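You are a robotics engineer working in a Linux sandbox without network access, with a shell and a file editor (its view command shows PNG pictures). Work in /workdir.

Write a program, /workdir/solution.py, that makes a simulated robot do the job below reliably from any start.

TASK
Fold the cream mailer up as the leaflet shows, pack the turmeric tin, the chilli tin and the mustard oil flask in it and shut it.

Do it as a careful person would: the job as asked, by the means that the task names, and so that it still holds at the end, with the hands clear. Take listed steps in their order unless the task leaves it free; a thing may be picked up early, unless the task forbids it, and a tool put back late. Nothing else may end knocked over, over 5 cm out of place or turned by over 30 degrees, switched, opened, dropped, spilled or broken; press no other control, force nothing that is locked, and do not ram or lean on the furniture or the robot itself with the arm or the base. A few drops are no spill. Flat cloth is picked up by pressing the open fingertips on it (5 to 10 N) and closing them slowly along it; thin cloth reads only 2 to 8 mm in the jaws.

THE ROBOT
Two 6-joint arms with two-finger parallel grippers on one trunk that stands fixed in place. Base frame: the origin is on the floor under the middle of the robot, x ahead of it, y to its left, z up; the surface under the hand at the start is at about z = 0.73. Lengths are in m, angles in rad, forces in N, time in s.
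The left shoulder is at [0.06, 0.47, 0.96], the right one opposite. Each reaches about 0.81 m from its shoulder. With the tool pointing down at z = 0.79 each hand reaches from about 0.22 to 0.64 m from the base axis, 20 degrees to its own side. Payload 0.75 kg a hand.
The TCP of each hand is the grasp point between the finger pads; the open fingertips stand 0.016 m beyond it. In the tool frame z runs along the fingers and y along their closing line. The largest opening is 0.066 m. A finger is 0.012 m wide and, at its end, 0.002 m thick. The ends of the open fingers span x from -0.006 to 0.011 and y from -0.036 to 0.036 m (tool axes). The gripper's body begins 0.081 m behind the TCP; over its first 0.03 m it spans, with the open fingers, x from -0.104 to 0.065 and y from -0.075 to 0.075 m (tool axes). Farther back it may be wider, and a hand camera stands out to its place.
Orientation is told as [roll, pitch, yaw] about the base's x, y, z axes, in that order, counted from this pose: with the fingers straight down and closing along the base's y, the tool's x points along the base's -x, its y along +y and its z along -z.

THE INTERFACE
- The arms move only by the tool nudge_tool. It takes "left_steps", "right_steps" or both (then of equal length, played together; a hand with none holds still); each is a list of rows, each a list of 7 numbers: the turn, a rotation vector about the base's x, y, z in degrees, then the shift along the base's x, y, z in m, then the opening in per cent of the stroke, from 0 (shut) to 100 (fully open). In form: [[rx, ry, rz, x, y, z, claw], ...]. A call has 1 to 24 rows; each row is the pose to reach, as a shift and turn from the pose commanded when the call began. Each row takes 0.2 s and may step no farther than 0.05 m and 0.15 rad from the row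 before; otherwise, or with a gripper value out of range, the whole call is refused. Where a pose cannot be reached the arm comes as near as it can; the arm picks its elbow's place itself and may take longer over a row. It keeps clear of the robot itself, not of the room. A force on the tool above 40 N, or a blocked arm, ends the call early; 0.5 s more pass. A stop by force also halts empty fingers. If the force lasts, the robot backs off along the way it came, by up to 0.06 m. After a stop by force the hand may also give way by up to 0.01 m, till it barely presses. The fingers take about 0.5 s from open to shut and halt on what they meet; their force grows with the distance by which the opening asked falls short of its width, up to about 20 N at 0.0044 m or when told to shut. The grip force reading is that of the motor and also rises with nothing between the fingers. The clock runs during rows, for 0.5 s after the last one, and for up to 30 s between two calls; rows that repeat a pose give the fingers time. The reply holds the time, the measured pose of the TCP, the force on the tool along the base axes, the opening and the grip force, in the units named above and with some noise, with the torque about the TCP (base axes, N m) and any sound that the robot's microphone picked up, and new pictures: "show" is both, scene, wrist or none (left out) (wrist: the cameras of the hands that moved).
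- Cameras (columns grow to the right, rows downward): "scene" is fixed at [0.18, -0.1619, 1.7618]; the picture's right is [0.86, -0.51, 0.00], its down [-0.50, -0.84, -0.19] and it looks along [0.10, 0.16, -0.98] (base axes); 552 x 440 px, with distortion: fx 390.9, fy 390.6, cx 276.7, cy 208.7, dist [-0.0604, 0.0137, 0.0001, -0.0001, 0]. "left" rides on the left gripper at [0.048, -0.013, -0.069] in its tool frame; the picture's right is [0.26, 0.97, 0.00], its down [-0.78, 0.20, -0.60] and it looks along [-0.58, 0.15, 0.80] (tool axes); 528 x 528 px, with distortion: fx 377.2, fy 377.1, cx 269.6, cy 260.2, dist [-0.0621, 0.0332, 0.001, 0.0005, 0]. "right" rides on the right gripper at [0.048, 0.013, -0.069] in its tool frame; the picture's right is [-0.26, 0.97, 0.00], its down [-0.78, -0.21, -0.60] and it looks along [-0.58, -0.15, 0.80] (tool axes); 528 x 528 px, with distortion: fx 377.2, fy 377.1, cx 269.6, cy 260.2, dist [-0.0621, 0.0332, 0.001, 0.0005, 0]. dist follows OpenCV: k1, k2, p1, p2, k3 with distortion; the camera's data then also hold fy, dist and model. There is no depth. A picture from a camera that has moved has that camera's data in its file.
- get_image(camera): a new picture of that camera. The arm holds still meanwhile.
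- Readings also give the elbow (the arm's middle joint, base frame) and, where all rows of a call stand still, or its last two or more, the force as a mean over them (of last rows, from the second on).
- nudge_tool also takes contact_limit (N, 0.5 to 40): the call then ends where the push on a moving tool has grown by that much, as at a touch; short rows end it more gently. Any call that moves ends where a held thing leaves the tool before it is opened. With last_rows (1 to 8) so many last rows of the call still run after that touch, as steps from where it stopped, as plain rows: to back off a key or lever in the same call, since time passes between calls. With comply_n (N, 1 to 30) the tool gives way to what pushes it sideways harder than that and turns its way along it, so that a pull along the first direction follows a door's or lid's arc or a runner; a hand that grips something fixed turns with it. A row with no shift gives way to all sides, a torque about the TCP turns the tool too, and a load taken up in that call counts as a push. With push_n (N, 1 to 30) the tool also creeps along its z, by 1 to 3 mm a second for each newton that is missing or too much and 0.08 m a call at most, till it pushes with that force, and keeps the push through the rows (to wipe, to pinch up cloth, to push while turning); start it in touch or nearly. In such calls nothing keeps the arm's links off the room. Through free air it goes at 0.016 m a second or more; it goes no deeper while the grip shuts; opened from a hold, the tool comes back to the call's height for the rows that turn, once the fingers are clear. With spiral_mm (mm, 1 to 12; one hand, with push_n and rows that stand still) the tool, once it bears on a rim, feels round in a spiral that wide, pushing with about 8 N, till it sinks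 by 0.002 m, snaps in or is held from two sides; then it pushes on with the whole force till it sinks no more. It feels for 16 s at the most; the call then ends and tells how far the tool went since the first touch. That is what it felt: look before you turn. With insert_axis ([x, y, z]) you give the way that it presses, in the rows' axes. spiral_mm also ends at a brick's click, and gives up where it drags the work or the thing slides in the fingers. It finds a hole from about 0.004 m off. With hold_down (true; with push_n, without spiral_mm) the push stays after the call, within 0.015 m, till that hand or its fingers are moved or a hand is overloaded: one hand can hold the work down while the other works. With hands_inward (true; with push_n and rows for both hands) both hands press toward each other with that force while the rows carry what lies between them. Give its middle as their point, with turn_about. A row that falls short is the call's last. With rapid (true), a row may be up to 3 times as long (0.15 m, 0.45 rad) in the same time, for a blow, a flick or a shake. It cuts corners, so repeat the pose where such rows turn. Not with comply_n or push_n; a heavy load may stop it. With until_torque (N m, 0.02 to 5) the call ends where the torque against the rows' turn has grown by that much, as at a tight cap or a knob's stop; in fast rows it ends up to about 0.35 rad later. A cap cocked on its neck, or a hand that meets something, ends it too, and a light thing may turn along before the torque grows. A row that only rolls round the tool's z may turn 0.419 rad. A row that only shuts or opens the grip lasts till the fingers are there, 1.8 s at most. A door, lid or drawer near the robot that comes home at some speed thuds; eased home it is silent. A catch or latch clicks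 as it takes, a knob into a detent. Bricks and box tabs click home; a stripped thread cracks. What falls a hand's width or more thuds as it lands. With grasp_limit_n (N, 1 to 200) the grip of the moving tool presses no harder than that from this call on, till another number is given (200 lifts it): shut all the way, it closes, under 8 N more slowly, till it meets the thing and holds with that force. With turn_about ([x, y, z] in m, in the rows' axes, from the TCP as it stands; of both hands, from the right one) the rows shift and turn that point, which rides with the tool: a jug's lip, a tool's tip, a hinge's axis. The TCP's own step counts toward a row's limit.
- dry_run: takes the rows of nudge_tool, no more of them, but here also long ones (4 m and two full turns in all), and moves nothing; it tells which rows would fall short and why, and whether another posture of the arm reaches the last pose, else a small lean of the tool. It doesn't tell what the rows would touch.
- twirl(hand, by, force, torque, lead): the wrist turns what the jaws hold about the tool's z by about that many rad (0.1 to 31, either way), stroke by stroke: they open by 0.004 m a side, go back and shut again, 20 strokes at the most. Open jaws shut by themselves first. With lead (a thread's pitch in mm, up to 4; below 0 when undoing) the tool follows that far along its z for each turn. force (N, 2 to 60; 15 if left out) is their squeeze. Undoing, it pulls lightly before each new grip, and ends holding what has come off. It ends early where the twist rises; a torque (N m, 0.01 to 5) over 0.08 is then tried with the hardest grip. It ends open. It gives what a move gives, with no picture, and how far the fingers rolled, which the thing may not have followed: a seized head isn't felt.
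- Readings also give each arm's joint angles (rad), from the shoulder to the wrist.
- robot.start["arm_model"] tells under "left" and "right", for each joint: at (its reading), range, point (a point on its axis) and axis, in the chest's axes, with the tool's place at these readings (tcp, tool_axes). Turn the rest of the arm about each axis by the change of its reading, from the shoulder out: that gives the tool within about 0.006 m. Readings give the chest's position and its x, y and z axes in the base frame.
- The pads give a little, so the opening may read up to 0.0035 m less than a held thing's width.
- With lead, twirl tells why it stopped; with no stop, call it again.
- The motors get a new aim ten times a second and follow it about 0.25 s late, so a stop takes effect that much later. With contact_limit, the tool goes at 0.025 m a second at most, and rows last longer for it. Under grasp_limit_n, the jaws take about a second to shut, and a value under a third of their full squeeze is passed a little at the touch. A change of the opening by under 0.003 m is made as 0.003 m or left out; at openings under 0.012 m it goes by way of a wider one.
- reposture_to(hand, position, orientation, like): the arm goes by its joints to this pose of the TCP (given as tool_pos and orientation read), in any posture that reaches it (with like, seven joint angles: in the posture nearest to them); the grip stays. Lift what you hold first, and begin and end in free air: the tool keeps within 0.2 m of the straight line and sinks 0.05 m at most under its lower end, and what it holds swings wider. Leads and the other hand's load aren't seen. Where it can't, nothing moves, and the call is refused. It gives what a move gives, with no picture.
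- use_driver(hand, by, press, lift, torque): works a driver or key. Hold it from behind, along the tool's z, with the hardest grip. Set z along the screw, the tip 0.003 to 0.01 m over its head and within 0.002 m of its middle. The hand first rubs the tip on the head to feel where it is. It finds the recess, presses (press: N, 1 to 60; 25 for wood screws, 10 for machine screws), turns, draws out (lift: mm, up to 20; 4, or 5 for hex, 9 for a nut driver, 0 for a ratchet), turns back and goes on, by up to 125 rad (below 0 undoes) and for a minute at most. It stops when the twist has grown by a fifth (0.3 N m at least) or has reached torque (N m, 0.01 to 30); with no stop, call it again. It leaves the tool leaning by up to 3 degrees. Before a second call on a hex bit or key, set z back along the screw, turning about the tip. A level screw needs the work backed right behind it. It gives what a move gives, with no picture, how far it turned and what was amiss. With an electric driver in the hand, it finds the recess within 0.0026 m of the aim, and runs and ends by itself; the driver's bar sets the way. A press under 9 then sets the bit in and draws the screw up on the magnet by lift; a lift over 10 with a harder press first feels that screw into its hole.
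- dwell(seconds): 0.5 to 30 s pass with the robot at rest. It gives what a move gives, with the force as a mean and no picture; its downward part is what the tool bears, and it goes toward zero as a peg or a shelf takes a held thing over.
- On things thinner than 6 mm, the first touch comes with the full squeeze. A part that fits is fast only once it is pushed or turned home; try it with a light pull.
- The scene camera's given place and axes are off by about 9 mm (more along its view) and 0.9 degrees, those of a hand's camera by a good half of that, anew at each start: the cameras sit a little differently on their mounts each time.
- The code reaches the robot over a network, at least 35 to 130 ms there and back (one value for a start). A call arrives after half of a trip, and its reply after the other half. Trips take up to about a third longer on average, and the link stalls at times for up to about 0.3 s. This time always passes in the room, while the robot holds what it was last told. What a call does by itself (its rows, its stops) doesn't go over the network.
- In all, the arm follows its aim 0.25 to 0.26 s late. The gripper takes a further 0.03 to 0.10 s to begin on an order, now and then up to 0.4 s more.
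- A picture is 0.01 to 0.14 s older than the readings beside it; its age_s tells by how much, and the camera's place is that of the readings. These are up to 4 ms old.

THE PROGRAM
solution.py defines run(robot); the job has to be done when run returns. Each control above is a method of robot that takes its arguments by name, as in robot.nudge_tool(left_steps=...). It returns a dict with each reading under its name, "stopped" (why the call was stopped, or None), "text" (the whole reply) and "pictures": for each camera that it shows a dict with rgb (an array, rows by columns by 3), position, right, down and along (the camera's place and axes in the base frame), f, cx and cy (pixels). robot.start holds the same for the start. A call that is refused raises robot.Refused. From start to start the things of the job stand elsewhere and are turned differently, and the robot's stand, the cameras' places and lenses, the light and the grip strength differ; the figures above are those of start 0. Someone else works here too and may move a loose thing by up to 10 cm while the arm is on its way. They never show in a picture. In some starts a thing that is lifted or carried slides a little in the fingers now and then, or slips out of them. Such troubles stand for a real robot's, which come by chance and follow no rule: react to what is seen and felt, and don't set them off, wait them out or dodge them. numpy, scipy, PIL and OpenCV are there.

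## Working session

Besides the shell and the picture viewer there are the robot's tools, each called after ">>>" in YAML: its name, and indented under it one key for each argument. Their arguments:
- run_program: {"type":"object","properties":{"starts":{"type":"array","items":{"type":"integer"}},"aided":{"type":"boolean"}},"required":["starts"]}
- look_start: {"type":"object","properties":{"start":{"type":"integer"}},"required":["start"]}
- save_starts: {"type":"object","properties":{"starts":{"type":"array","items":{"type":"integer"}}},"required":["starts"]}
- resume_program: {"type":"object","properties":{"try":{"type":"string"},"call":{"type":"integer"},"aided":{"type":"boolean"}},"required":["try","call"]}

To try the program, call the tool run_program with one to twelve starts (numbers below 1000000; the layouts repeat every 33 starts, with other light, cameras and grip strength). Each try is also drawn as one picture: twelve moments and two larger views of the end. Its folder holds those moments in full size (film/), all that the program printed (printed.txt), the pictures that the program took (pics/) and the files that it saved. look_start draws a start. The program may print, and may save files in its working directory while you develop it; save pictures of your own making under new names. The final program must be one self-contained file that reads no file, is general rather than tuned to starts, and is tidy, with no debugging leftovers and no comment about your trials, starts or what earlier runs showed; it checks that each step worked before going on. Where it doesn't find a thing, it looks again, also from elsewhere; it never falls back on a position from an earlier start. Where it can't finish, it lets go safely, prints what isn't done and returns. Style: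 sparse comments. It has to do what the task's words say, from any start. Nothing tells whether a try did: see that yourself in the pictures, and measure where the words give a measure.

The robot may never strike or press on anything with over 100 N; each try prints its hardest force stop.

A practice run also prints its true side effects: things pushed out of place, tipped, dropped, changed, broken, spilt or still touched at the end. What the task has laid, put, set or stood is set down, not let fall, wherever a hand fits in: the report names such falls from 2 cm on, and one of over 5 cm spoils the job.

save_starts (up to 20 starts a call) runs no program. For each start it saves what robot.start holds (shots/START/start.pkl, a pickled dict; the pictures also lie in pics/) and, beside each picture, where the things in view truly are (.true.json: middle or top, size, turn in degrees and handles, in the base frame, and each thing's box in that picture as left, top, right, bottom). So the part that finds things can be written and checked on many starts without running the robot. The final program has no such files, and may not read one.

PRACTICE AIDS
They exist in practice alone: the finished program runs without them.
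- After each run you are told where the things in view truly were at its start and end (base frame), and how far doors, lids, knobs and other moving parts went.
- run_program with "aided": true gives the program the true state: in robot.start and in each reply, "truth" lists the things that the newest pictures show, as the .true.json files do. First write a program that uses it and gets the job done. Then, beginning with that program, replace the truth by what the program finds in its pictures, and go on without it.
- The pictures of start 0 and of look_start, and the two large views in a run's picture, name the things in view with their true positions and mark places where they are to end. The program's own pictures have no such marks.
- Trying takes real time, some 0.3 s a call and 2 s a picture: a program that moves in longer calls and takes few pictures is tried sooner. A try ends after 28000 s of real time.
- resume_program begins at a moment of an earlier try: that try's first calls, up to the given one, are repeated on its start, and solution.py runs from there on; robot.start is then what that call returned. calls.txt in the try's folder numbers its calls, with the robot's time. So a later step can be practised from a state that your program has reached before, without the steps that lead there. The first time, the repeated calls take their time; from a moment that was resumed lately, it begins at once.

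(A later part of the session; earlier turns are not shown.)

```bash
cd /workdir; cat dev/a_core.py dev/c_box.py
```

```text
"""Fold a roll-end mailer, pack two tins and a flask in it and shut it.

Lengths are in mm and angles in degrees, except for joint angles and at the robot's interface.
"""
import contextlib
import itertools
import re
from collections import Counter, namedtuple

import cv2
import numpy as np
from scipy.optimize import least_squares
from scipy.spatial.transform import Rotation

D = np.pi / 180
HANDS = ('left', 'right')
SIDE = {'left': 1, 'right': -1}
OTHER = {'left': 'right', 'right': 'left'}
DOWN = np.diag([-1., 1., -1.])
STROKE = 66.
FINGER = np.array([(-1.5, 0, 15.5), (8.5, 0, 15.5), (-1.5, 1.8, 15.5), (8.5, 1.8, 15.5),
                   (-24, 2, -42), (30, 2, -42), (-24, 23, -42), (30, 23, -42)])
BOARD_Z = 742.
CARD = 1.5


class Trouble(Exception):
    pass


# ---------------------------------------------------------------- geometry

def vec(*v):
    return np.array(v, float)


def unit(v):
    return v / (np.linalg.norm(v, axis=-1, keepdims=True) + 1e-12)


def sin(a):
    return np.sin(a * D)


def cos(a):
    return np.cos(a * D)


def rx(a):
    c, s = cos(a), sin(a)
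    return np.array([[1, 0, 0], [0, c, -s], [0, s, c]])


def ry(a):
    c, s = cos(a), sin(a)
    return np.array([[c, 0, s], [0, 1, 0], [-s, 0, c]])


def rz(a):
    c, s = cos(a), sin(a)
    return np.array([[c, -s, 0], [s, c, 0], [0, 0, 1]])


def turn(v):
    return cv2.Rodrigues(np.asarray(v, float) * D)[0]


def turn_of(R):
    return Rotation.from_matrix(R).as_rotvec() / D


def shifted(pose, x):
    return pose[0] + x[:3], turn(x[3:6]) @ pose[1]


def lean(azimuth, tilt, spin=0):
    """Fingers down, spun about the vertical, then leaning so that they point toward the azimuth."""
    return rz(azimuth) @ ry(-tilt) @ rz(spin - azimuth) @ DOWN


# ---------------------------------------------------------------- arms

UPPER, FORE, WRIST = vec(59.5, 0, 300), 300., 199.8
Q_LOW = vec(-3.05, -1.81, 0.04, -3.05, -1.83, -3.05)
Q_HIGH = vec(3.05, 1.22, 3.10, 3.05, 2.19, 3.05)
STIFFNESS = vec(150, 250, 230, 40, 130, 10)
ARM_SPREAD = np.r_[[1.5] * 6, [6.] * 3, [.5] * 3, 4, 4, 1.5, .4, .4]


def shoulder(hand):
    return vec(60, 470 * SIDE[hand], 960)


def forward(hand, q):
    s, a = -SIDE[hand], q / D
    A = rz(s * a[0]) @ ry(a[1])
    B = A @ ry(a[2])
    R = B @ rz(s * a[3]) @ ry(a[4]) @ rz(s * a[5])
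    return shoulder(hand) + A @ UPPER + B[:, 2] * FORE + R[:, 2] * WRIST, R


def inverse(hand, p, R):
    s = -SIDE[hand]
    w = p - R[:, 2] * WRIST - shoulder(hand)
    upper, crank = np.linalg.norm(UPPER), np.arctan2(UPPER[0], UPPER[2])
    c = (w @ w - upper ** 2 - FORE ** 2) / (2 * upper * FORE)
    if abs(c) > 1:
        return None
    bend, waist = np.arccos(c), np.arctan2(w[1], w[0])
    lift = np.arctan2(np.hypot(w[0], w[1]), w[2]) - np.arctan2(FORE * np.sin(bend), upper + FORE * c) - crank
    M = (rz(waist / D) @ ry((lift + bend + crank) / D)).T @ R
    return vec(s * waist, lift, bend + crank, s * np.arctan2(M[1, 2], M[0, 2]),
               np.arccos(np.clip(M[2, 2], -1, 1)), s * np.arctan2(M[2, 1], -M[2, 0]))


def sag_and_play(q):
    """How far each joint rests off its command under gravity, and the half width of its friction band."""
    lift, fore = q[1], q[1] + q[2]
    hand = np.sin(fore) * np.cos(q[4]) + np.cos(fore) * np.sin(q[4]) * np.cos(q[3])
    elbow = 3.43 * np.sin(fore) + .79 * hand
    torque = elbow + 5.97 * np.sin(lift) + .99 * np.cos(lift)
    sag = vec(0, .21 * torque - .05, .25 + .025 * elbow, 0, .12 * hand, 0)
    return sag * D, vec(.17, .41 + .1 * torque, .4, .18, .27, .19) * D


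class Arm:
    """One arm with its calibration: joint offsets, camera mount and foot."""

    def __init__(self, hand, start):
        self.hand = hand
        p, R = self.read_pose(start)
        c, Rc = given_pose(start['pictures'][hand])
        self.mount = R.T @ (c - p), R.T @ Rc
        self.cal = np.zeros(17)
        self.command, self.anchored = None, False
        self.heading = np.zeros(6)
        self.update(start)
        self.goal, self.load = self.q, np.zeros(6)
        self.claw, self.push, self.finger = self.gap, np.zeros(3), 0

    def read_pose(self, reply):
        R = Rotation.from_euler('xyz', reply[self.hand + '_orientation']).as_matrix() @ DOWN
        return 1000 * vec(*reply[self.hand + '_tool_pos']), R

    def update(self, reply):
        q = vec(*reply[self.hand + '_joint angles'])[[0, 1, 3, 4, 5, 6]]
        fine = inverse(self.hand, *self.read_pose(reply))
        self.q = (q + fine) / 2 if fine is not None and np.abs(fine - q).max() < .006 else q
        self.gap = 1000 * reply[self.hand + '_finger_gap']
        self.force = vec(*reply[self.hand + '_force'])

    def halt(self):
        """After a stop the robot commands the pose that keeps the arm where it is; that is known only roughly."""
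        self.command = Pose(*forward(self.hand, self.q - .85 * sag_and_play(self.q)[0]), self.gap)
        self.anchored = False

    def stand(self):
        self.halt()
        self.goal, self.push, self.heading, self.load = self.q, np.zeros(3), np.zeros(6), np.zeros(6)

    def pose(self, q=None, cal=None):
        cal = self.cal if cal is None else cal
        p, R = forward(self.hand, (self.q if q is None else q) + cal[:6] * D)
        foot, o = turn([cal[15], cal[16], 0]), shoulder(self.hand)
        return o + foot @ (p - o) + cal[12:15], foot @ R

    def camera(self, q=None, cal=None):
        p, R = self.pose(q, cal)
        c, Rc = shifted(self.mount, (self.cal if cal is None else cal)[6:12])
        return p + R @ c, R @ Rc

    def solve(self, p, R):
        foot, o = turn([self.cal[15], self.cal[16], 0]), shoulder(self.hand)
        q = inverse(self.hand, o + foot.T @ (p - self.cal[12:15] - o), foot.T @ R)
        if q is None:
            return None
        q = q - self.cal[:6] * D
        return q if (q > Q_LOW + .03).all() and (q < Q_HIGH - .03).all() and q[2] > .36 else None

    def reach(self, pose):
        """The joints for a pose; at the limit of its reach the hand leans a little about the fingertip."""
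        tip = tip_point(pose.gap, pose.finger)
        axis = unit(np.cross(pose.R[:, 2], pose.p - shoulder(self.hand)))
        for angle in np.arange(0, 10.1, .5):
            R = turn(axis * angle) @ pose.R
            q = self.solve(pose.p + (pose.R - R) @ tip, R)
            if q is not None:
                return q
        raise Trouble(f'the {self.hand} hand cannot reach its place')

    def give(self, q, point, force):
        """The joints' deflection under a force that the hand exerts at a point."""
        p, R = self.pose(q)
        local = R.T @ (point - p)
        moved = [self.pose(q + dq) for dq in np.eye(6) * 1e-4]
        return np.array([(m[0] + m[1] @ local - point) @ force for m in moved]) * 10 / STIFFNESS

    def drive(self, q, load=np.zeros(6)):
        """The joint command that brings the soft joints to q: their friction opposes motion and a growing load."""
        sag, play = sag_and_play(q)
        sign = np.sign(load)
        growth = np.maximum(np.abs(load) - np.maximum(sign * self.load, 0), 0)
        self.heading = np.clip(self.heading + (q - self.goal + sign * growth) / (.12 * D), -1, 1)
        self.goal, self.load = q, load
        return q + load - sag + .9 * play * self.heading

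    def order(self, q, pose):
        """The pose to command so that the hand comes to the given one, with the push that it asks for."""
        load = self.give(q, pose.p + pose.R @ tip_point(pose.gap, pose.finger), pose.push) if pose.push.any() else np.zeros(6)
        self.claw, self.push, self.finger = pose.gap, pose.push, pose.finger
        return Pose(*forward(self.hand, self.drive(q, load)), pose.gap)


# ---------------------------------------------------------------- cameras

def given_pose(pic):
    u, _, vt = np.linalg.svd(np.array([pic['right'], pic['down'], pic['along']], float).T)
    return 1000 * vec(*pic['position']), u @ vt


class View:
    """A picture, its colours balanced on the blue board, with the camera's pose and the hand's that carries it."""

    def __init__(self, pic, pose, q=None, hand=None):
        self.rgb = np.ascontiguousarray(pic['rgb'])
        self.soft = cv2.GaussianBlur(self.rgb.astype(np.float32), (0, 0), .7)
        board = self.soft[is_blue(self.soft)]
        if len(board) > 5000:
            self.soft *= vec(85, 102, 121) / np.percentile(board, 65, axis=0)
        self.K = np.array([[pic['f'], 0, pic['cx']], [0, pic.get('fy', pic['f']), pic['cy']], [0, 0, 1.]])
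        self.dist = vec(*pic.get('dist', [0] * 5))
        self.size = vec(*self.rgb.shape[1::-1])
        self.pose, self.q, self.hand = pose, q, hand

    def project(self, P, pose=None):
        c, R = self.pose if pose is None else pose
        X = (P - c) @ R
        z = np.maximum(X[..., 2], .1)
        x, y = X[..., 0] / z, X[..., 1] / z
        k1, k2, p1, p2, k3 = self.dist
        r2 = np.minimum(x * x + y * y, 2.)
        g = 1 + r2 * (k1 + r2 * (k2 + r2 * k3))
        u = x * g + 2 * p1 * np.clip(x * y, -2, 2) + p2 * (r2 + 2 * np.minimum(x * x, 2))
        v = y * g + 2 * p2 * np.clip(x * y, -2, 2) + p1 * (r2 + 2 * np.minimum(y * y, 2))
        return np.stack([u, v], -1) * self.K[[0, 1], [0, 1]] + self.K[:2, 2]

    def on_plane(self, uv, z):
        n = cv2.undistortPoints(np.array(uv, float).reshape(-1, 1, 2), self.K, self.dist).reshape(-1, 2)
        rays = np.c_[n, np.ones(len(n))] @ self.pose[1].T
        return self.pose[0] + rays * ((z - self.pose[0][2]) / rays[:, 2])[:, None]

    def sample(self, uv, image=None):
        uv = np.clip(uv, -1e4, 1e4).astype(np.float32)
        return cv2.remap(self.soft if image is None else image, uv[..., 0], uv[..., 1], cv2.INTER_LINEAR)

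    def inside(self, uv, margin=6):
        return ((uv > margin) & (uv < self.size - 1 - margin)).all(-1)

    def covered(self):
        """Where the robot hides the view: the fingers of the camera's own hand, or else whatever is dark."""
        if self.hand is None:
            dark = ((self.soft.max(-1) < 75) & ~is_blue(self.soft)).astype(np.uint8)
            return cv2.dilate(cv2.morphologyEx(dark, cv2.MORPH_OPEN, np.ones((4, 4))), np.ones((7, 7))) > 0
        mask = np.zeros(self.soft.shape[:2], np.uint8)
        for finger in (1, -1):
            outline = np.linspace(FINGER[:4], FINGER[4:], 12).reshape(-1, 3) + [0, self.hand.gap / 2, 0]
            uv = self.project(self.hand.p + outline * [1, finger, 1] @ self.hand.R.T)
            cv2.fillConvexPoly(mask, cv2.convexHull(np.clip(uv, -2e3, 2e3).astype(np.int32)), 1)
        return cv2.dilate(mask, np.ones((17, 17))) > 0

    def mask(self, corners):
        """The part of the picture that shows a patch of the board's plane."""
        grid = np.mgrid[1.5:self.size[1]:4, 1.5:self.size[0]:4]
        points = self.on_plane(grid[::-1].reshape(2, -1).T, BOARD_Z)[:, None, :2] - corners
        edges = np.roll(corners, -1, 0) - corners
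        sides = points[..., 0] * edges[:, 1] - points[..., 1] * edges[:, 0]
        within = ((sides > 0).all(1) | (sides < 0).all(1)).reshape(grid.shape[1:])
        return cv2.resize(within.astype(np.float32), self.rgb.shape[1::-1])

    def from_above(self, xs, ys, z, image=None):
        X, Y = np.meshgrid(xs, ys, indexing='ij')
        return self.sample(self.project(np.stack([X, Y, np.full(X.shape, z)], -1)), image)


def is_blue(c):
    return (c[..., 2] > 1.15 * c[..., 0]) & (c[..., 2] > 32)


def is_cream(c):
    return (c[..., 0] > .97 * c[..., 2]) & (c[..., 0] > 90) & (c[..., 2] > .6 * c[..., 0])


# ---------------------------------------------------------------- the flat blank

HALF_BLANK = np.array([
    (-103.1, 10.5), (-103.1, 89), (-101.6, 89.2), (-100.2, 110.4), (-85.7, 135.5), (-57.1, 135.5), (-53.6, 132),
    (-53.1, 91), (-52, 91), (-52, 145), (-49, 145.2), (-46, 198.4), (46, 198.4), (49, 145.2), (52, 145), (52, 91),
    (53.1, 91), (53.6, 132), (57.1, 135.5), (85.7, 135.5), (100.2, 110.4), (101.6, 89.2), (103, 89), (105.2, 82.1),
    (107.6, 93.9), (116.3, 105.2), (129, 115.9), (147.4, 126.8), (183.3, 126.8), (198.5, 83.8), (202.9, 84),
    (202.9, 78.7), (231.9, 78.8), (239.5, 75.6), (246.5, 69.8), (249.4, 60.3), (249.4, 0)])
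BLANK = np.r_[HALF_BLANK, HALF_BLANK[::-1] * [1, -1]]


def blank_edges():
    points, normals = [], []
    for i in (0, 2, 3, 4, 9, 10, 11, 12, 13, 18, 19, 20, 24, 25, 26, 27, 28, 31, 32, 33, 34, 35):
        if i in (9, 13):
            continue
        a, b = HALF_BLANK[i], HALF_BLANK[i + 1]
        length, t = np.linalg.norm(b - a), unit(b - a)
        for d in np.arange(3, length - 2, 4.):
            for s in (1, -1):
                points.append([*((a + t * d) * [1, s]), 0])
                normals.append([-t[1], t[0] * s, 0])
    return np.array(points), np.array(normals)


def match_blank(view, centre, reach, yaws):
    """Coarse place (x, y, yaw) of the flat blank in the view, with the share of it that was seen."""
    step = 3.
    xs = centre[0] + np.arange(-140 - reach, 290 + reach, step)
    ys = centre[1] + np.arange(-240 - reach, 240 + reach, step)
    top = view.from_above(xs, ys, BOARD_Z + CARD)
    seen = is_cream(top).astype(np.float32) - is_blue(top)
    best = (-1, None)
    for yaw in yaws:
        shape = np.zeros((int(430 / step), int(480 / step)), np.uint8)
        corners = (BLANK @ rz(yaw)[:2, :2].T + [140, 240]) / step
        cv2.fillPoly(shape, [np.round(corners[:, ::-1] * 16).astype(np.int32)], 1, shift=4)
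        ring = cv2.dilate(shape, np.ones((9, 9), np.uint8)) - shape
        rim = shape - cv2.erode(shape, np.ones((9, 9), np.uint8))
        pattern = rim.astype(np.float32) - ring
        _, score, _, (j, i) = cv2.minMaxLoc(cv2.matchTemplate(seen, pattern, cv2.TM_CCORR) / np.abs(pattern).sum())
        if score > best[0]:
            best = score, vec(xs[i] + 140, ys[j] + 240, yaw)
    return best


def find_board(view, place):
    """The corners of the blue board on which the blank lies."""
    xs, ys = place[0] + np.arange(-250, 450, 2.), place[1] + np.arange(-550, 550, 2.)
    top = view.from_above(xs, ys, BOARD_Z)
    blue = cv2.morphologyEx((is_blue(top) & (top[..., 2] > 70)).astype(np.uint8), cv2.MORPH_OPEN, np.ones((7, 7)))
    _, parts, stats, _ = cv2.connectedComponentsWithStats(blue)
    large = np.isin(parts, 1 + np.flatnonzero(stats[1:, 4] > 600)).astype(np.uint8)
    return cv2.boxPoints(cv2.minAreaRect(cv2.findNonZero(large)))[:, ::-1] * 2 + [xs[0], ys[0]]


def find_leaflet(view, place):
    """The x at which the leaflet, which stands behind the board, is in the flat blank's way."""
    xs, ys = place[0] + np.arange(264, 420, 2.), place[1] + np.arange(-90, 91, 4.)
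    top = view.from_above(xs, ys, BOARD_Z)
    pale = (top[..., 2] > .75 * top[..., 0]) & (top[..., 0] > 110) & ~is_blue(top)
    return min(xs[pale.mean(1) > .12], default=xs[-1]) + 10


def edge_profiles(view, pose, P, along, out, reach):
    uv = view.project(P, pose)
    t = unit(view.project(P + along, pose) - uv)
    n = np.c_[t[:, 1], -t[:, 0]]
    n *= np.where(((view.project(P + out, pose) - uv) * n).sum(1) < 0, -1, 1)[:, None]
    d = np.arange(-reach - 5, reach + 5.01, .5)
    return uv, n, d, view.sample(uv[:, None] + n[:, None] * d[None, :, None])


def peak(d, slope, score):
    i, k = np.arange(len(score)), np.clip(score.argmax(1), 1, len(d) - 2)
    a, b, c = slope[i, k - 1], slope[i, k], slope[i, k + 1]
    return d[k] + .5 * np.clip((a - c) / (2 * (a - 2 * b + c) - 1e-9), -1, 1), score[i, k]


def fit_camera(view, place):
    """The camera's pose from the outline of the blank that lies at place, and the pose's information matrix."""
    P, N = blank_edges()
    P, N = P @ rz(place[2]).T + [place[0], place[1], BOARD_Z + CARD], N @ rz(place[2]).T
    pose = view.pose
    for reach in (20, 14, 8, 4, 3, 2):
        uv, n, d, colour = edge_profiles(view, pose, P, np.cross([0, 0, 1], N), N, reach)
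        slope = -np.gradient(colour[..., 0], axis=1) * 2
        wanted = np.zeros(slope.shape, bool)
        wanted[:, 10:-10] = is_blue(colour)[:, 20:] & is_cream(colour)[:, 4:-16]
        offset, strength = peak(d, slope, slope * wanted)
        ok = (strength > 8) & view.inside(uv)
        if ok.sum() < 40:
            return None
        found = (uv + n * offset[:, None])[ok]
        for _ in range(3):
            e, *others = [((view.project(P[ok], shifted(pose, x)) - found) * n[ok]).sum(1)
                          for x in np.r_[np.zeros((1, 6)), np.eye(6) * .01]]
            J = (np.array(others) - e).T / .01
            w = 1 / (1 + (e / max(.4, reach / 5)) ** 2)
            H = J.T @ (J * w[:, None]) + np.diag([.1] * 3 + [.3] * 3) * (reach ** 2 / 4 if reach > 4 else .01)
            pose = shifted(pose, -np.linalg.solve(H, J.T @ (w * e)))
    return (pose, H / .4 ** 2) if np.median(np.abs(e)) < .5 else None


def locate_camera(view, place, reach):
    score, seen = match_blank(view, place, reach, place[2] + np.arange(-8, 9, 2))
    if score < .08:
        return None
    R = rz(place[2] - seen[2])
    view.pose = R @ (view.pose[0] - [*seen[:2], 0]) + [*place[:2], 0], R @ view.pose[1]
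    return fit_camera(view, place)


# ---------------------------------------------------------------- motion

def tip_point(gap, finger):
    """Middle of a fingertip's inner edge in the tool frame; finger is +1 or -1, or 0 for between the two."""
    return vec(3.5, finger * gap / 2, 15.5)


Pose = namedtuple('Pose', 'p R gap push finger', defaults=(STROKE, np.zeros(3), 0))


def at(tip, R, gap=0., finger=0, push=(0, 0, 0)):
    return Pose(tip - R @ tip_point(gap, finger), R, gap, vec(*push), finger)


def between(a, b, u):
    p, gap, push, finger = (a[i] + (b[i] - a[i]) * u for i in (0, 2, 3, 4))
    return Pose(p, turn(turn_of(b.R @ a.R.T) * u) @ a.R, gap, push, finger)


class Robot:
    def __init__(self, robot):
        self.robot = robot
        self.arms = {h: Arm(h, robot.start) for h in HANDS}
        self.scene_pose = given_pose(robot.start['pictures']['scene'])
        self.reply = robot.start
        self.heard = ''

    def call(self, control, **arguments):
        try:
            self.take(getattr(self.robot, control)(**arguments))
        except self.robot.Refused as refusal:
            for arm in self.arms.values():
                arm.stand()
            raise Trouble(f'the robot refused a move: {refusal}')

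    def take(self, reply):
        self.reply = reply
        for arm in self.arms.values():
            arm.update(reply)
        self.heard += ' '.join(line for line in reply['text'].split('\n') if line.startswith('heard'))

    def aimed(self, hand):
        arm = self.arms[hand]
        return Pose(*arm.pose(arm.goal), arm.claw, arm.push, arm.finger)

    def anchor(self, hand, pose):
        """Move by the joints to an absolute pose, which makes the commanded pose known."""
        arm = self.arms[hand]
        q = arm.reach(pose)
        arm.goal, arm.push = arm.q, np.zeros(3)
        drive = arm.drive(q)
        p, R = forward(hand, drive)
        self.call('reposture_to', hand=hand, position=(p / 1000).tolist(), like=np.insert(drive, 2, 0).tolist(),
                  orientation=Rotation.from_matrix(R @ DOWN).as_euler('xyz').tolist())
        arm.command, arm.anchored = Pose(p, R, arm.claw), True

    def swing(self, hand, pose):
        """The way to a pose by the joints, which takes the wrist round on the side that is free."""
        arm = self.arms[hand]
        q = arm.reach(pose)
        n = int(np.ceil(np.abs(q - arm.goal).max() / .5 + .01))
        start = self.aimed(hand)
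        return [between(start, pose, u)._replace(R=arm.pose(arm.goal + (q - arm.goal) * u)[1])
                for u in np.arange(1, n + 1) / n]

    def move(self, speed=100., settle=0, holding=False, **paths):
        """Take the hands through their lists of (position, axes, gap), which are played together."""
        paths = {h: [self.aimed(h)] + (p if isinstance(p, list) else [p]) for h, p in paths.items()}
        count = max(len(p) for p in paths.values())
        rows = {h: [] for h in paths}
        for i in range(1, count):
            legs = {h: (p[min(i - 1, len(p) - 1)], p[min(i, len(p) - 1)]) for h, p in paths.items()}
            size = max(max(np.linalg.norm(b[0] - a[0]), 4 * np.linalg.norm(turn_of(b[1] @ a[1].T)), abs(b[2] - a[2]) / 2)
                       for a, b in legs.values())
            load = max(np.linalg.norm(b.push) - np.linalg.norm(a.push) for a, b in legs.values())
            n = max(1, int(np.ceil(max(size / (.2 * speed), load / 5) - .05)))
            for h, (a, b) in legs.items():
                rows[h] += [between(a, b, (k + 1) / n) for k in range(n)]
        joints = {h: [self.arms[h].reach(r) for r in rows[h]] for h in rows}
        orders = [{h: self.arms[h].order(joints[h][i], rows[h][i]) for h in rows} for i in range(len(next(iter(rows.values()))))]
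        self.play(orders + orders[-1:] * settle, holding)

    def short_steps(self, orders):
        steps = [{h: self.arms[h].command for h in orders[0]}]
        for now in orders:
            last = steps[-1]
            n = 1 + int(max(max(np.linalg.norm(now[h].p - last[h].p) / 49, np.linalg.norm(turn_of(now[h].R @ last[h].R.T)) / 8.5)
                            for h in now))
            steps += [{h: between(last[h], now[h], (k + 1) / n) for h in now} for k in range(n)]
        return steps[1:]

    def shortfall(self, hands):
        """What the robot says of rows that it could not reach. A near miss is let pass."""
        text = self.reply['text']
        misses = np.array(re.findall(r'short by ([\d.]+) m and ([\d.]+) rad', text), float)
        if misses.size and (misses < [.007, .04]).all():
            for h in hands:
                self.arms[h].anchored = False
            return ''
        return next((line for line in text.split('\n') if re.search(r'\brow \d', line)), '')

    def play(self, orders, holding):
        """Run the orders. Card that folds away between the jaws counts as a slip, which matters only while holding."""
        slips = 0
        while orders:
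            orders = self.short_steps(orders)
            batch, steps = orders[:24], {}
            for h in batch[0]:
                first, self.arms[h].command = self.arms[h].command, batch[-1][h]
                steps[h + '_steps'] = [[*turn_of(o[h].R @ first.R.T).tolist(), *((o[h].p - first.p) / 1000).tolist(),
                                        float(np.clip(100 * o[h].gap / STROKE, 0, 100))] for o in batch]
            self.call('nudge_tool', **steps)
            why = self.reply['stopped'] or self.shortfall(batch[0])
            if not why:
                orders = orders[24:]
            elif 'left the tool' in why and not holding and slips < 6:
                slips += 1
                row = re.search(r'row (\d+)', why)
                still = {h: arm.command for h, arm in self.arms.items()}
                orders = [{**still, **o} for o in orders[min(int(row[1]), len(batch)) - 1 if row else 0:]]
                for arm in self.arms.values():
                    arm.halt()
            else:
                for arm in self.arms.values():
                    arm.stand()
                raise Trouble(f'a move ended early: {why}')

    def withdraw(self):
        """Open the hands a little where they are, and raise them."""
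        poses = {h: self.aimed(h) for h in HANDS}
        for rise in (0, 110):
            try:
                self.move(60, 2, **{h: Pose(p.p + [0, 0, np.clip(BOARD_Z + 230 - p.p[2], 0, rise)], p.R,
                                            min(STROKE, self.arms[h].gap + 12)) for h, p in poses.items()})
            except Trouble as trouble:
                print(trouble)

    def wait(self, seconds):
        self.call('dwell', seconds=seconds)

    def look(self, camera):
        pic = self.robot.get_image(camera=camera)['pictures'][camera]
        if camera == 'scene':
            return View(pic, self.scene_pose)
        arm = self.arms[camera]
        c, Rc = given_pose(pic)
        R = Rc @ arm.mount[1].T
        q = inverse(camera, c - R @ arm.mount[0], R)
        q = q if q is not None and np.abs(q - arm.q).max() < .03 else arm.q
        return View(pic, arm.camera(q), q, Pose(*arm.pose(q), arm.gap))


# ---------------------------------------------------------------- the mailer

Panel = namedtuple('Panel', 'parent pivot axis outline')


def panels():
    """The blank's panels as they lie flat, with x toward the lid. The base can rock up about its back crease."""
    def both(half):
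        return half + [(x, -y) for x, y in half[::-1]]

    found = {
        'base': Panel('board', (51, 0), (0, 1, 0), both([(-51, 91), (51, 91)])),
        'front': Panel('base', (-51, 0), (0, 1, 0), both([(-103.1, 88), (-51, 88)])),
        'back': Panel('base', (51, 0), (0, -1, 0), both([(51, 88), (103, 88)])),
        'lid': Panel('back', (103, 0), (0, -1, 0), both([(103, 82.5), (203, 82.5)])),
        'tuck': Panel('lid', (203, 0), (0, -1, 0),
                      both([(203, 78.7), (231.9, 78.8), (239.5, 75.6), (246.5, 69.8), (249.4, 60.3)]))}
    ear = [(53.1, 88), (53.6, 132), (57.1, 135.5), (85.7, 135.5), (100.2, 110.4), (101.6, 88)]
    wing = [(105.2, 82.5), (107.6, 93.9), (116.3, 105.2), (129, 115.9), (147.4, 126.8), (183.3, 126.8), (198.9, 82.5)]
    for hand, s in SIDE.items():
        for name, parent, pivot, outline in (
                ('front ear', 'front', 88, [(-x, y) for x, y in ear]),
                ('back ear', 'back', 88, ear),
                ('wing', 'lid', 82.5, wing),
                ('outer', 'base', 91, [(-52, 91), (-52, 143), (52, 143), (52, 91)]),
                ('top', f'{hand} outer', 143, [(-50, 143), (-50, 148), (50, 148), (50, 143)]),
                ('inner', f'{hand} top', 148, [(-49, 148), (-46, 198.4), (46, 198.4), (49, 148)])):
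            found[f'{hand} {name}'] = Panel(parent, (0, pivot * s), (s, 0, 0), [(x, y * s) for x, y in outline])
    return found


PANELS = panels()


class Box:
    """Where the mailer lies (x, y, yaw) and how far each of its creases is folded."""

    def __init__(self, place):
        self.place = vec(*place)
        self.folds = dict.fromkeys(PANELS, 0.)
        self.locked = set()

    def frames(self):
        found = {'board': (vec(*self.place[:2], BOARD_Z), rz(self.place[2]))}
        for name, fold in self.folds.items():
            parent, pivot, axis, _ = PANELS[name]
            (p, R), o, T = found[parent], vec(*pivot, 1), rx(fold * axis[0]) if axis[0] else ry(fold * axis[1])
            found[name] = p + R @ (o - T @ o), R @ T
        return {name: found[name] for name in PANELS}

    def side_folds(self, hand):
        return self.folds[f'{hand} outer'], self.folds[f'{hand} top'] + self.folds[f'{hand} inner']

    def side_edge(self, hand):
        """How far out from its crease, and how high, the free edge of a side wall is."""
        angles = np.cumsum([self.folds[f'{hand} {part}'] for part in ('outer', 'top', 'inner')])
        return cos(angles) @ [52, 5, 50.4], sin(angles) @ [52, 5, 50.4]

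    def point(self, x, y, z):
        return rz(self.place[2]) @ vec(x, y, z) + [*self.place[:2], BOARD_Z]

    def local(self, hand, p):
        return (p - self.point(0, 0, 0)) @ rz(self.place[2]) * [1, SIDE[hand], 1]

    def pose(self, hand, tip, slant, gap=0., finger=0, push=(0, 0, 0)):
        """A hand's pose in the mailer's frame, told as for the left hand; the right hand's is its mirror image.

        slant is how far the fingers point off the vertical toward x and toward y, and their spin.
        """
        s, R = SIDE[hand], rz(self.place[2])
        mirror = vec(1, s, 1)
        axes = lean(np.arctan2(slant[1] * s, slant[0]) / D, np.hypot(slant[0], slant[1]), slant[2] * s)
        return at(self.point(*(mirror * tip)), R @ axes, gap, finger * s, R @ (mirror * push))
```

```bash
cd /workdir; cat dev/b_cal.py dev/f_steps.py dev/h_main.py
```

```text
# ---------------------------------------------------------------- calibration

def parked(hand, aside=0):
    return Pose(vec(300, (360 + aside) * SIDE[hand], 970), DOWN)


def looking_at(arm, target, R, distance):
    c, Rc = arm.mount
    return Pose(target - R @ (c + unit(Rc[:, 2] + [.08, -.06 * SIDE[arm.hand], .06]) * distance), R)


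def fit_arms(bot, shots, place):
    """Fit both arms' calibrations, and the frame that they share, to camera poses seen from the blank."""
    floor = np.diag([.2 ** 2] * 3 + [.04 ** 2] * 3)
    weights = [np.linalg.cholesky(np.linalg.inv(np.linalg.inv(H) + floor)).T for _, _, _, H in shots]
    origin = vec(place[0], place[1], 0)

    def moved(pose, x):
        return rz(x[2]) @ (pose[0] - origin) + origin + [x[0], x[1], 0], rz(x[2]) @ pose[1]

    def errors(x):
        cal = {'left': x[:17], 'right': x[17:34]}
        e = [x / np.r_[ARM_SPREAD, ARM_SPREAD, 20, 20, 1.5]]
        for (hand, view, pose, _), w in zip(shots, weights):
            (c, R), (c0, R0) = bot.arms[hand].camera(view.q, cal[hand]), moved(pose, x[34:])
            e.append(w @ np.r_[c - c0, cv2.Rodrigues(R @ R0.T)[0][:, 0] / D])
        return np.concatenate(e)

    fit = least_squares(errors, np.zeros(37), method='lm', x_scale=1., max_nfev=400)
    x = fit.x
    bot.arms['left'].cal, bot.arms['right'].cal = x[:17], x[17:34]
    bot.scene_pose = moved(bot.scene_pose, x[34:])
    return place + x[34:], np.linalg.norm(fit.fun[37:].reshape(-1, 6), axis=1)


def look_round(bot, hand, place):
    """Pictures of the blank from many postures of an arm, each with the camera's pose and its information matrix."""
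    arm, s, found = bot.arms[hand], SIDE[hand], []
    for x, y, azimuth, tilt, spin, distance in (
            (20, 90, -90, 30, 0, 260), (20, 70, -90, 5, -90, 250), (20, 110, -50, 5, -45, 210),
            (10, 110, 0, -20, 0, 240), (90, 100, 0, 5, 0, 220), (30, 70, -50, 25, 85, 270), (0, 100, -60, 15, 45, 210)):
        target = vec(max(place[0], 310) + x, place[1] + y * s, BOARD_Z)
        options = [looking_at(arm, target + [-.5 * k, s * k, 0], lean(azimuth * s, tilt + k / 5, spin * s), distance)
                   for k in (0, 15, 30, 45, 60, 75)]
        options = [o for o in options if arm.solve(o.p + [8, -8 * s, 0], o.R) is not None]
        if not options:
            continue
        with contextlib.suppress(Trouble):
            bot.move(140, 2, **{hand: options[0]})
            view = bot.look(hand)
            if seen := locate_camera(view, place, 45):
                found.append((hand, view, *seen))
    bot.move(140, **{hand: parked(hand)})
    return found


def calibrate(bot):
    """Find the flat blank and calibrate on it. Returns its place and the views, the scene's last."""
    for aside in (0, 60, 120):
        bot.scene_pose = given_pose(bot.robot.start['pictures']['scene'])
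        for h in HANDS:
            bot.arms[h].cal = np.zeros(17)
            bot.anchor(h, parked(h, aside))
        scene = bot.look('scene')
        score, place = match_blank(scene, vec(350, -50), 210, np.arange(-30, 31, 2))
        seen = fit_camera(scene, place) if score > .3 else None
        if seen is None:
            continue
        bot.scene_pose = seen[0]
        shots = look_round(bot, 'left', place) + look_round(bot, 'right', place)
        if min(sum(hand == h for hand, *_ in shots) for h in HANDS) < 4:
            continue
        place, misfit = fit_arms(bot, shots, place)
        print('calibration', place, misfit.round(1))
        if misfit.max() < 6:
            for hand, view, _, _ in shots:
                view.pose = bot.arms[hand].camera(view.q)
            scene.pose = bot.scene_pose
            return place, [View(bot.robot.start['pictures']['scene'], scene.pose), *(shot[1] for shot in shots), scene]
    raise Trouble('the flat mailer was not found')


# ---------------------------------------------------------------- folding

UP = vec(0, 0, 1)
WORK = vec(340, -20, 0)
REST = (0, 170, 198), (7, -60, 90)
Rim = namedtuple('Rim', 'hinge way radius slant finger lift')


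class Folder:
    def __init__(self, bot, box):
        self.bot, self.box, self.pose = bot, box, box.pose

    def go(self, speed=150, settle=0, **paths):
        """Swing each hand to the first pose of its path, and go on straight through the others."""
        paths = {h: p if isinstance(p, list) else [p] for h, p in paths.items()}
        self.bot.move(speed, settle, **{h: self.bot.swing(h, p[0]) + p[1:] for h, p in paths.items()})

    def tip(self, hand):
        """Where the fingertips have got to, in the mailer's frame."""
        arm = self.bot.arms[hand]
        p, R = arm.pose()
        return self.box.local(hand, p + R @ tip_point(arm.gap, arm.finger))

    def rest(self):
        square = Box((np.clip(self.box.place[0], 300, 410), np.clip(self.box.place[1], -140, 100), 0))
        poses = {h: square.pose(h, *REST, STROKE) for h in HANDS}
        self.go(settle=1, **poses)
        for h in HANDS:
            if not self.bot.arms[h].anchored:
                self.bot.anchor(h, poses[h])

    def holder(self, hand, x, y, slant, press):
        """Poses of the shut fingertips over, and on, the place where they hold the blank down."""
        def held(above=0, brace=(0, 0, 0)):
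            pose = self.pose(hand, (x, y, 2 + above), slant, push=(0, 0, 0) if above else vec(*brace) - press * UP)
            return self.about(pose, (x, y * SIDE[hand], 0), UP, np.clip(self.box.place[2], -5, 5) - self.box.place[2])
        return held

    def on_rim(self, hand, rim, fold, lip=0, out=0, push=0, down=0, lift=0):
        """An open finger's inner face against a flap's free edge, its tip lip below that edge."""
        along, across = rim.way * cos(fold) + UP * sin(fold), UP * cos(fold) - rim.way * sin(fold)
        return self.pose(hand, rim.hinge + along * rim.radius + rim.way * out - UP * lip, rim.slant, STROKE, rim.finger,
                         lift * across - push * along - down * UP)

    def bite(self, hand, rim, held, push, lip, top, rest=0):
        """Raise a flap from the angle at which it rests, by friction on its edge."""
        bot, other = self.bot, OTHER[hand]
        least = 60 * lip / rim.radius
        start, down = ((rest, lip), 0) if rest > least + 2 else ((0, 0), 3)

        def edge(*args, **more):
            return self.on_rim(hand, rim, *args, **more)

        def braced(force):
            return held(0, .7 * force * rim.way * [1, -1, 1])

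        bot.move(80, **{hand: [edge(start[0], -6, 7), edge(*start, 6, down=down)], other: held()})
        ramp = np.linspace(0, push, 2 + int(push / 3))
        bot.move(30, 1, **{hand: [edge(*start, push=f, down=down) for f in ramp], other: [braced(f) for f in ramp]})
        folds = np.linspace(max(least, start[0]), top, 2 + int(top / 14))
        easing = push * np.clip((62 - folds) / 25, 0, 1)
        bot.move(60 + rim.radius / 2, **{hand: [edge(a, lip - 1, push=f, lift=rim.lift) for a, f in zip(folds, easing)],
                                         other: [braced(f) for f in easing]})

    def let_go(self, hand, rim, held, fold):
        """Draw the finger off the raised edge, and round it down to the board."""
        path = [self.on_rim(hand, rim, a, 0, 13, lift=rim.lift) for a in np.linspace(fold - 3, 8, 3)]
        self.bot.move(130, **{hand: path, OTHER[hand]: held()})

    def shift_blank(self, target):
        """Slide the flat blank under two fingertips."""
        held = {h: self.holder(h, 15, 112, (0, -30, 90), 8) for h in HANDS}
        self.go(**{h: [held[h](60), held[h](12)] for h in HANDS})
        self.bot.move(60, 1, **{h: held[h]() for h in HANDS})
        x, y = 7 * unit((target - self.box.place)[:2])
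        self.box.place = target.copy()
        self.bot.move(30, 2, **{h: held[h](0, (x, y * SIDE[h], 0)) for h in HANDS})
        self.bot.move(100, **{h: [held[h](10), held[h](80)] for h in HANDS})

    def front_hand(self):
        """A turned mailer is taken on the side that is farther from the robot."""
        return 'left' if self.box.place[2] < -12 else 'right'

    def fold_front(self):
        """Raise the front wall by its edge and fold it well over."""
        hand = self.front_hand()
        bot, other, aside = self.bot, OTHER[hand], 35 if self.box.place[2] < -12 else 0
        rim = Rim(vec(-51, 20 + aside, 0), vec(-1, 0, 0), 52.1, (2, 0, 90), 1, 3)
        held = self.holder(other, 25, 30 - aside, (0, -36, 90), 20)

        def face(fold, gap, push=0):
            across = vec(sin(fold), 0, cos(fold))
            return self.pose(hand, vec(-51 - 42 * cos(fold), 42 + aside, 1 + 42 * sin(fold)) - across, rim.slant, gap, 1, push * across)

        rest = min(self.box.folds['front'], 75)
        self.go(**{hand: self.on_rim(hand, rim, rest, -45, 7), other: [held(60), held(12)]})
        if rest < 8:
            self.bite(hand, rim, held, 9, 0, 33)
            self.let_go(hand, rim, held, 33)
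        self.bite(hand, rim, held, 6.5 if rest < 30 else 2, 8, 75, rest)
        arc = (92, 50), (110, 40), (125, 30), (138, 30), (148, 30)
        bot.move(70, **{hand: [face(a, gap, 4) for a, gap in arc], other: [held(0, (-3.5 * sin(a), 0, -3)) for a, _ in arc]})
        bot.wait(10)
        bot.move(100, **{hand: [face(a, 30) for a in (125, 100, 75)] + [self.pose(hand, (-66, 42 + aside, 85), rim.slant, 30, 1)],
                         other: [held()] * 3 + [held(40)]})

    def about(self, pose, hinge, axis, angle):
        o, R = self.box.point(*hinge), turn(rz(self.box.place[2]) @ axis * angle)
        return pose._replace(p=o + R @ (pose.p - o), R=R @ pose.R)

    def on_flap(self, hand):
        return self.holder(hand, -12, 154, (0, -31, 90), 18)

    def crease_back(self, hand):
        """Crease the back wall by tilting the base up by the front wall. Laid flat again, the base keeps the lid raised."""
        bot, other, front = self.bot, OTHER[hand], self.box.folds['front']
        on_wall, on_flap = self.holder(other, 86, 78, (-11, -30, 55), 12), self.on_flap(other)

        def grip(gap, back=0):
            tip = vec(-51 - 30 * cos(front), 48 + back, 31 + back)
            return self.about(self.pose(hand, tip, (0, -36, 90), gap), (tip[0], 0, 31), vec(0, 1, 0), front - 90)

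        def tilted(angle):
            return self.about(grip(0), (51, 0, 1), vec(0, 1, 0), angle)

        self.go(**{hand: [grip(30, 60), grip(30, 25), grip(30)]})
        bot.move(40, 1, **{hand: grip(0)})
        if self.box.place[0] > WORK[0] + 4:
            self.box.place = vec(WORK[0] + 4, self.box.place[1], 0)
            bot.move(60, 1, **{hand: grip(0)})
        self.go(**{other: [on_wall(70), on_wall(10), on_wall()]})
        bot.move(130, **{hand: [tilted(a) for a in np.linspace(0, 60, 5)[1:]]})
        bot.wait(3)
        bot.move(150, **{hand: [tilted(a) for a in (45, 30, 15, 0, 0, 0)],
                         other: [on_wall(), on_wall(20), on_wall(60), on_flap(65), on_flap(8), on_flap()]})
        bot.move(150, **{hand: [grip(30), grip(30), grip(30, 60)]})

    def fold_back(self, hand):
        """Take the raised lid by its wing, get behind it and fold the back wall well over."""
        bot, other = self.bot, OTHER[hand]
        on_flap = self.on_flap(other)

        def behind(fold, r, y, back, push=0):
            across = vec(-sin(fold), 0, cos(fold))
            return self.pose(hand, vec(51 + r * cos(fold), y, 1 + r * sin(fold)) - 2 * across, (-back, -22, 90), push=push * across)

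        if self.box.folds['back'] < 15:
            self.crease_back(hand)
        else:
            self.go(**{other: [on_flap(80), on_flap(30), on_flap()]})
        side = (-19, -34, 105)
        self.go(**{hand: [self.pose(hand, (60, 165, 95), (-10, -30, 100)), self.pose(hand, (186, 150, 70), side),
                          self.pose(hand, (185, 91, 20), side)]})
        bot.move(100, **{hand: [self.pose(hand, tip, (-20, lean, spin)) for *tip, lean, spin in (
            (178, 97, 35, -32, 105), (160, 100, 68, -28, 105), (134, 100, 93, -26, 105), (103, 98, 110, -24, 100),
            (67, 95, 119, -22, 95))]})
        arc = [(94, 128, 90, 20), (101, 128, 50, 20), (108, 122, 0, 18), (118, 100, -35, 18), (128, 62, -45, 18), (136, 45, -45, 14)]
        bot.move(130, **{hand: [behind(*a) for a in arc]})
        bot.move(50, **{hand: behind(147, 42, -45, 10, 4)})
        bot.wait(10)
        bot.move(150, **{hand: [behind(*a) for a in arc[:2:-1]] + [behind(85, 130, 20, 22), behind(83, 215, 40, 15)]})
        bot.move(150, **{hand: self.pose(hand, (30, 140, 225), (0, -25, 90)), other: on_flap(60)})

    def on_base(self, hand):
        return self.holder(hand, -28, 41, (0, -14, 90), 11)

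    def hold_base(self, hand):
        held = self.on_base(hand)
        return [held(110), held(50), held(10), held()]

    def fold_ear(self, hand, wall):
        """Push an ear round its crease and squeeze it against its wall, from where it springs back to square."""
        if wall == 'back':
            way, pitch, spin, z, clear, wall_x = 1, 0, -90, 32, vec(0, 55, 45), 54
            arc = (61, 121, 64, 48), (32, 114, 64, 48), (21, 91, 64, 51), (26, 74, 64, 57), (32, 66, 58, 59), (46, 66, 9, 59)
        else:
            way, pitch, spin, z, clear, wall_x = -1, 3, 90, 27, vec(0, 10, 50), 52.5
            arc = (61, 120, 30, 12), (38, 118, 40, 12), (21, 97, 52, 12), (21, 76, 52, 12), (26, 62, 46, 12), (38.5, 58, 14, 12)

        def behind(x, y, gap, tilt, away=0):
            return self.pose(hand, vec(way * x, y, z) + away * clear, (pitch, -tilt, spin), gap, -1)

        start, end = (arc[0][0] + 17, *arc[0][1:]), (22, 108, 40, arc[0][3])
        return ([behind(*start, 1), behind(*start)], [behind(*a) for a in arc],
                [behind(x, y, wall_x - x, tilt) for x, y, _, tilt in arc[:1:-1]] + [behind(*end), behind(*end, 1)])

    def fold_ears(self, hand, walls):
        bot, other = self.bot, OTHER[hand]
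        holding = {other: self.hold_base(other)}
        for wall in walls:
            to, on, off = self.fold_ear(hand, wall)
            turning = [self.pose(hand, (10, 170, 130), (0, -25, -90), 64)] if wall == 'back' else []
            self.go(170, **{hand: turning + to}, **holding)
            holding = {}
            bot.move(90, **{hand: on})
            bot.wait(2)
            bot.move(120, **{hand: off})
        self.go(200, **{hand: self.pose(hand, (0, 170, 140), (0, -25, -90 if wall == 'back' else 90), STROKE),
                        other: self.on_base(other)(110)})

    def raise_side(self, hand):
        bot, other = self.bot, OTHER[hand]
        out, up = self.box.side_edge(hand)
        rest = np.arctan2(up, out) / D
        rim = Rim(vec(-24, 91, 0), vec(0, 1, 0), np.hypot(out, up), (0, -2, -180), -1, 1)
        held = self.on_base(other)
        self.go(200, **{hand: [self.on_rim(hand, rim, rest, lip, 7) for lip in (up - 110, -40)], other: self.hold_base(other)})
        if rest < 5:
            self.bite(hand, rim, held, 5, 6, 28)
            self.let_go(hand, rim, held, 28)
        self.bite(hand, rim, held, 2.5, 11, 74, rest)

        def outer(y, z, gap):
            return self.pose(hand, (-24, y, z), rim.slant, gap, -1)

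        def on_crease(fold):
            return outer(92.5 + 52 * cos(fold), 52 * sin(fold) - 1, 4)

        bot.move(90, **{hand: [outer(121, 72, 22), outer(119, 47, 17)]})
        bot.move(40, 1, **{hand: on_crease(65)})
        bot.move(70, **{hand: [on_crease(a) for a in (45, 25, 8)]})
        bot.move(110, **{hand: [on_crease(25), on_crease(42), outer(152, 60, 30), outer(160, 110, 40)]})
        bot.move(150, **{hand: outer(190, 150, STROKE), other: held(110)})

    def roll_side(self, hand):
        bot, other = self.bot, OTHER[hand]

        def inner(y, z, gap=STROKE, lean=-8, push=0):
            return self.pose(hand, (-22, y, z), (-2, lean, -180), gap, 1, (0, 0, -push))

        bot.heard = ''
        self.go(200, **{hand: [inner(186, 115), inner(184, 55)], other: self.hold_base(other)})
        bot.move(110, **{hand: [inner(145, 60), inner(110, 72), inner(90, 78)]})
        bot.move(80, **{hand: [inner(72, 76), inner(56, 66), inner(47, 54, 60), inner(46, 40, 49, -7, 2)]})
        bot.move(60, **{hand: [inner(52, 25, 41, -4, 3), inner(61, 14, 32, -2, 3)]})
        bot.move(40, 1, **{hand: inner(68, 8, 25, 0, 2)})
        bot.move(30, 2, **{hand: inner(88.5, 8, 0, 0)})
        for push in (18, 24, 27, 30, 30, 30):
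            if 'click' not in bot.heard:
                bot.move(30, 4, **{hand: inner(88.5, 7, 0, 0, push)})
        bot.move(60, **{hand: [inner(88.5, 8, 0, 0), inner(76, 9, 25, 0), inner(76, 9, 25, 0)]})
        bot.move(150, **{hand: inner(76, 110, 25, 0), other: self.on_base(other)(110)})


# ---------------------------------------------------------------- the job

Step = namedtuple('Step', 'name action hoped')
TRIES = 5


class Job(Packer):
    """Looks at the mailer, does the first step that is still open, and looks again."""

    def __init__(self, bot, box, board, leaflet):
        super().__init__(bot, box)
        self.board, self.leaflet, self.home = board, leaflet, vec(WORK[0], box.place[1], 0)
        self.bounds = (180, box.place[0] + 290), (box.place[1] - 520, box.place[1] + 520)
        self.spots, self.packed, self.clicked, self.tries = {}, {}, set(), Counter()

    def note_items(self, views):
        for view in views:
            for item, spot in find_items(view, self.bounds).items():
                self.spots[item] = spot
                self.packed[item] = (np.abs(self.box.local('left', vec(*spot.centre, 0))[:2]) < [34, 72]).all()

    def survey(self, hoped):
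        if self.box.folds['tuck'] > 20:
            hoped = {'tuck': self.box.folds['tuck'], **hoped}
        for _ in range(3):
            self.rest()
            views, before = [self.bot.look(camera) for camera in (*HANDS, 'scene')], self.box.place
            share = fit_box(views, self.board, self.box, hoped)
            if share > .8 and np.linalg.norm((self.box.place - before) * [1, 1, 3]) < 25:
                break
        else:
            raise Trouble('the mailer is not seen clearly')
        for hand in HANDS:
            wall = dict.fromkeys((f'{hand} {part}' for part in ('outer', 'top', 'inner', 'front ear', 'back ear')), 89.7)
            wall.update(front=88.5, back=89)
            outer, rolled = self.box.side_folds(hand)
            if outer > 80 and rolled > 155 and (hand in self.clicked or self.tries[f'roll the {hand} side'] >= 3):
                self.box.folds.update(wall)
                self.box.locked.update(wall)
        self.note_items(views[::-1])

    def search(self, item):
        """Look for the item from one place after another."""
        bot = self.bot
        for hand in (item.hand, OTHER[item.hand]):
            for x, y, tilt in ((110, 280, 25), (0, 340, 15), (200, 180, 40), (60, 420, 25), (-30, 180, 10)):
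                if item in self.spots:
                    return
                side = SIDE[hand]
                pose = looking_at(bot.arms[hand], self.box.point(x, y * side, 0), lean(0, tilt, 180), 320)
                if bot.arms[hand].solve(pose.p, pose.R) is not None:
                    self.go(settle=1, **{hand: pose})
                    self.note_items([bot.look('scene'), bot.look(hand)])
            self.rest()
        if item not in self.spots:
            raise Trouble(f'the {item.name} was not found')

    def room(self):
        return Room(self.box, self.spots, min(self.leaflet, self.bounds[0][1]))

    def fetch(self, item):
        self.search(item)
        if not self.packed[item]:
            self.pack(item, self.spots.pop(item), self.room())

    def margin(self, item, spot):
        """How far the item lies from where the mailer will be folded and packed."""
        y = self.home[1]
        low, high = vec(WORK[0] - 55, min(y - 213, WORK[1] - 160)), vec(WORK[0] + 95, max(y + 213, WORK[1] + 160))
        balls = item_balls(item, spot)
        return (np.linalg.norm(balls[:, :2] - np.clip(balls[:, :2], low, high), axis=1) - balls[:, 3]).min()

    def set_aside(self, item):
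        spot, side = self.spots.pop(item), SIDE[item.hand]
        room = self.room()

        def merit(target):
            apart = room.clearance(item_balls(item, target))
            return min(self.margin(item, target), 35) + min(apart, 60) - np.linalg.norm(target.centre - spot.centre) / 20

        targets = [Spot(vec(x, self.home[1] + y * side), 20 * side) for x in range(360, 461, 25) for y in range(260, 341, 20)]
        target, (_, grasp) = max(targets, key=merit), self.take(item, spot, room)
        self.set_down(item, target.centre, target.yaw, grasp.tilt, 45)

    def roll(self, hand):
        self.roll_side(hand)
        if 'click' in self.bot.heard:
            self.clicked.add(hand)

    def astray(self, target, slack):
        off = self.box.place - target
        return np.linalg.norm(off * [1, 1, 4]) > slack or off[0] < -11

    def forming_step(self):
        box, folds = self.box, self.box.folds
        loose = [hand for hand in ('right', 'left') if f'{hand} outer' not in box.locked]
        eared = max(folds[f'{hand} {wall} ear'] for hand in HANDS for wall in ('front', 'back')) > 45
        if not loose:
            return None
        # Where the leaflet leaves the flat blank too little room, it is turned so that a hand gets at its front edge.
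        depth = self.leaflet - BLANK[:, 0].max() - 3
        cramped = depth < WORK[0] - 7
        flat = vec(min(WORK[0], depth - 6 * cramped), self.home[1], 0)
        if folds['front'] < 8:
            for item in ITEMS:
                if item not in self.spots:
                    return Step(f'find the {item.name}', lambda: self.search(item), {})
                if self.margin(item, self.spots[item]) < 0:
                    return Step(f'set the {item.name} aside', lambda: self.set_aside(item), {})
            target = flat + [0, 0, -25 * cramped]
            if box.place[0] < target[0] - 7 or self.astray(target, 40 if cramped else 80):
                return Step('shift the blank', lambda: self.shift_blank(target), {})
        if folds['front'] < 78 and not eared:
            return Step('fold the front wall', self.fold_front, {'front': 87})
        target, slack = (self.home, 30) if folds['back'] > 15 else (flat, 30 if cramped else 80)
        if self.astray(target, slack):
            return Step('move the mailer back', lambda: self.move_tray(target), {})
        if folds['back'] < 74 and not eared:
            return Step('fold the back wall', lambda: self.fold_back('right'), {'back': 85})
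        for hand in loose:
            walls = [wall for wall in ('front', 'back') if folds[f'{hand} {wall} ear'] < 68]
            if walls and folds[f'{hand} outer'] < 15:
                return Step(f'fold the {hand} ears', lambda: self.fold_ears(hand, walls), {f'{hand} {wall} ear': 90 for wall in walls})
        for hand in loose[::-1]:
            out, up = box.side_edge(hand)
            if out > 60 and up < 60:
                return Step(f'raise the {hand} side', lambda: self.raise_side(hand), {f'{hand} outer': 27, f'{hand} top': 38})
        hand = loose[0]
        return Step(f'roll the {hand} side', lambda: self.roll(hand), {f'{hand} {part}': 90 for part in ('outer', 'top', 'inner')})

    def closing_step(self):
        folds = self.box.folds
        if folds['lid'] > 85:
            return None
        if folds['lid'] < 14:
            if self.astray(WORK, 24):
                return Step('move the tray', lambda: self.move_tray(WORK), {})
            for item in ITEMS:
                if not self.packed.get(item):
                    return Step(f'pack the {item.name}', lambda: self.fetch(item), {})
            if folds['tuck'] < 68 and folds['right wing'] < 45:
                return Step('fold the tuck flap', lambda: self.fold_tuck('right'), {'tuck': 80})
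            for hand in ('right', 'left'):
                if folds[f'{hand} wing'] < 83:
                    return Step(f'fold the {hand} wing', lambda: self.fold_wing(hand), {f'{hand} wing': 93})
        return Step('shut the lid', lambda: self.shut('left'), {'lid': 90, 'tuck': 89})

    def attempt(self, step):
        self.tries[step.name] += 1
        if self.tries[step.name] > TRIES:
            raise Trouble(f'could not {step.name}')
        try:
            step.action()
        except Trouble as trouble:
            print(f'{step.name}: {trouble}')
            self.bot.withdraw()
        self.survey(step.hoped)

    def work(self):
        while step := self.forming_step() or self.closing_step():
            self.attempt(step)


def run(robot):
    bot = Robot(robot)
    try:
        place, views = calibrate(bot)
        job = Job(bot, Box(place), find_board(views[-1], place), find_leaflet(views[-1], place))
        job.note_items(views)
        job.survey({})
        job.work()
        print('The mailer is folded, packed and shut.')
    except Trouble as trouble:
        bot.withdraw()
        print(f'Not done: {trouble}.')
```

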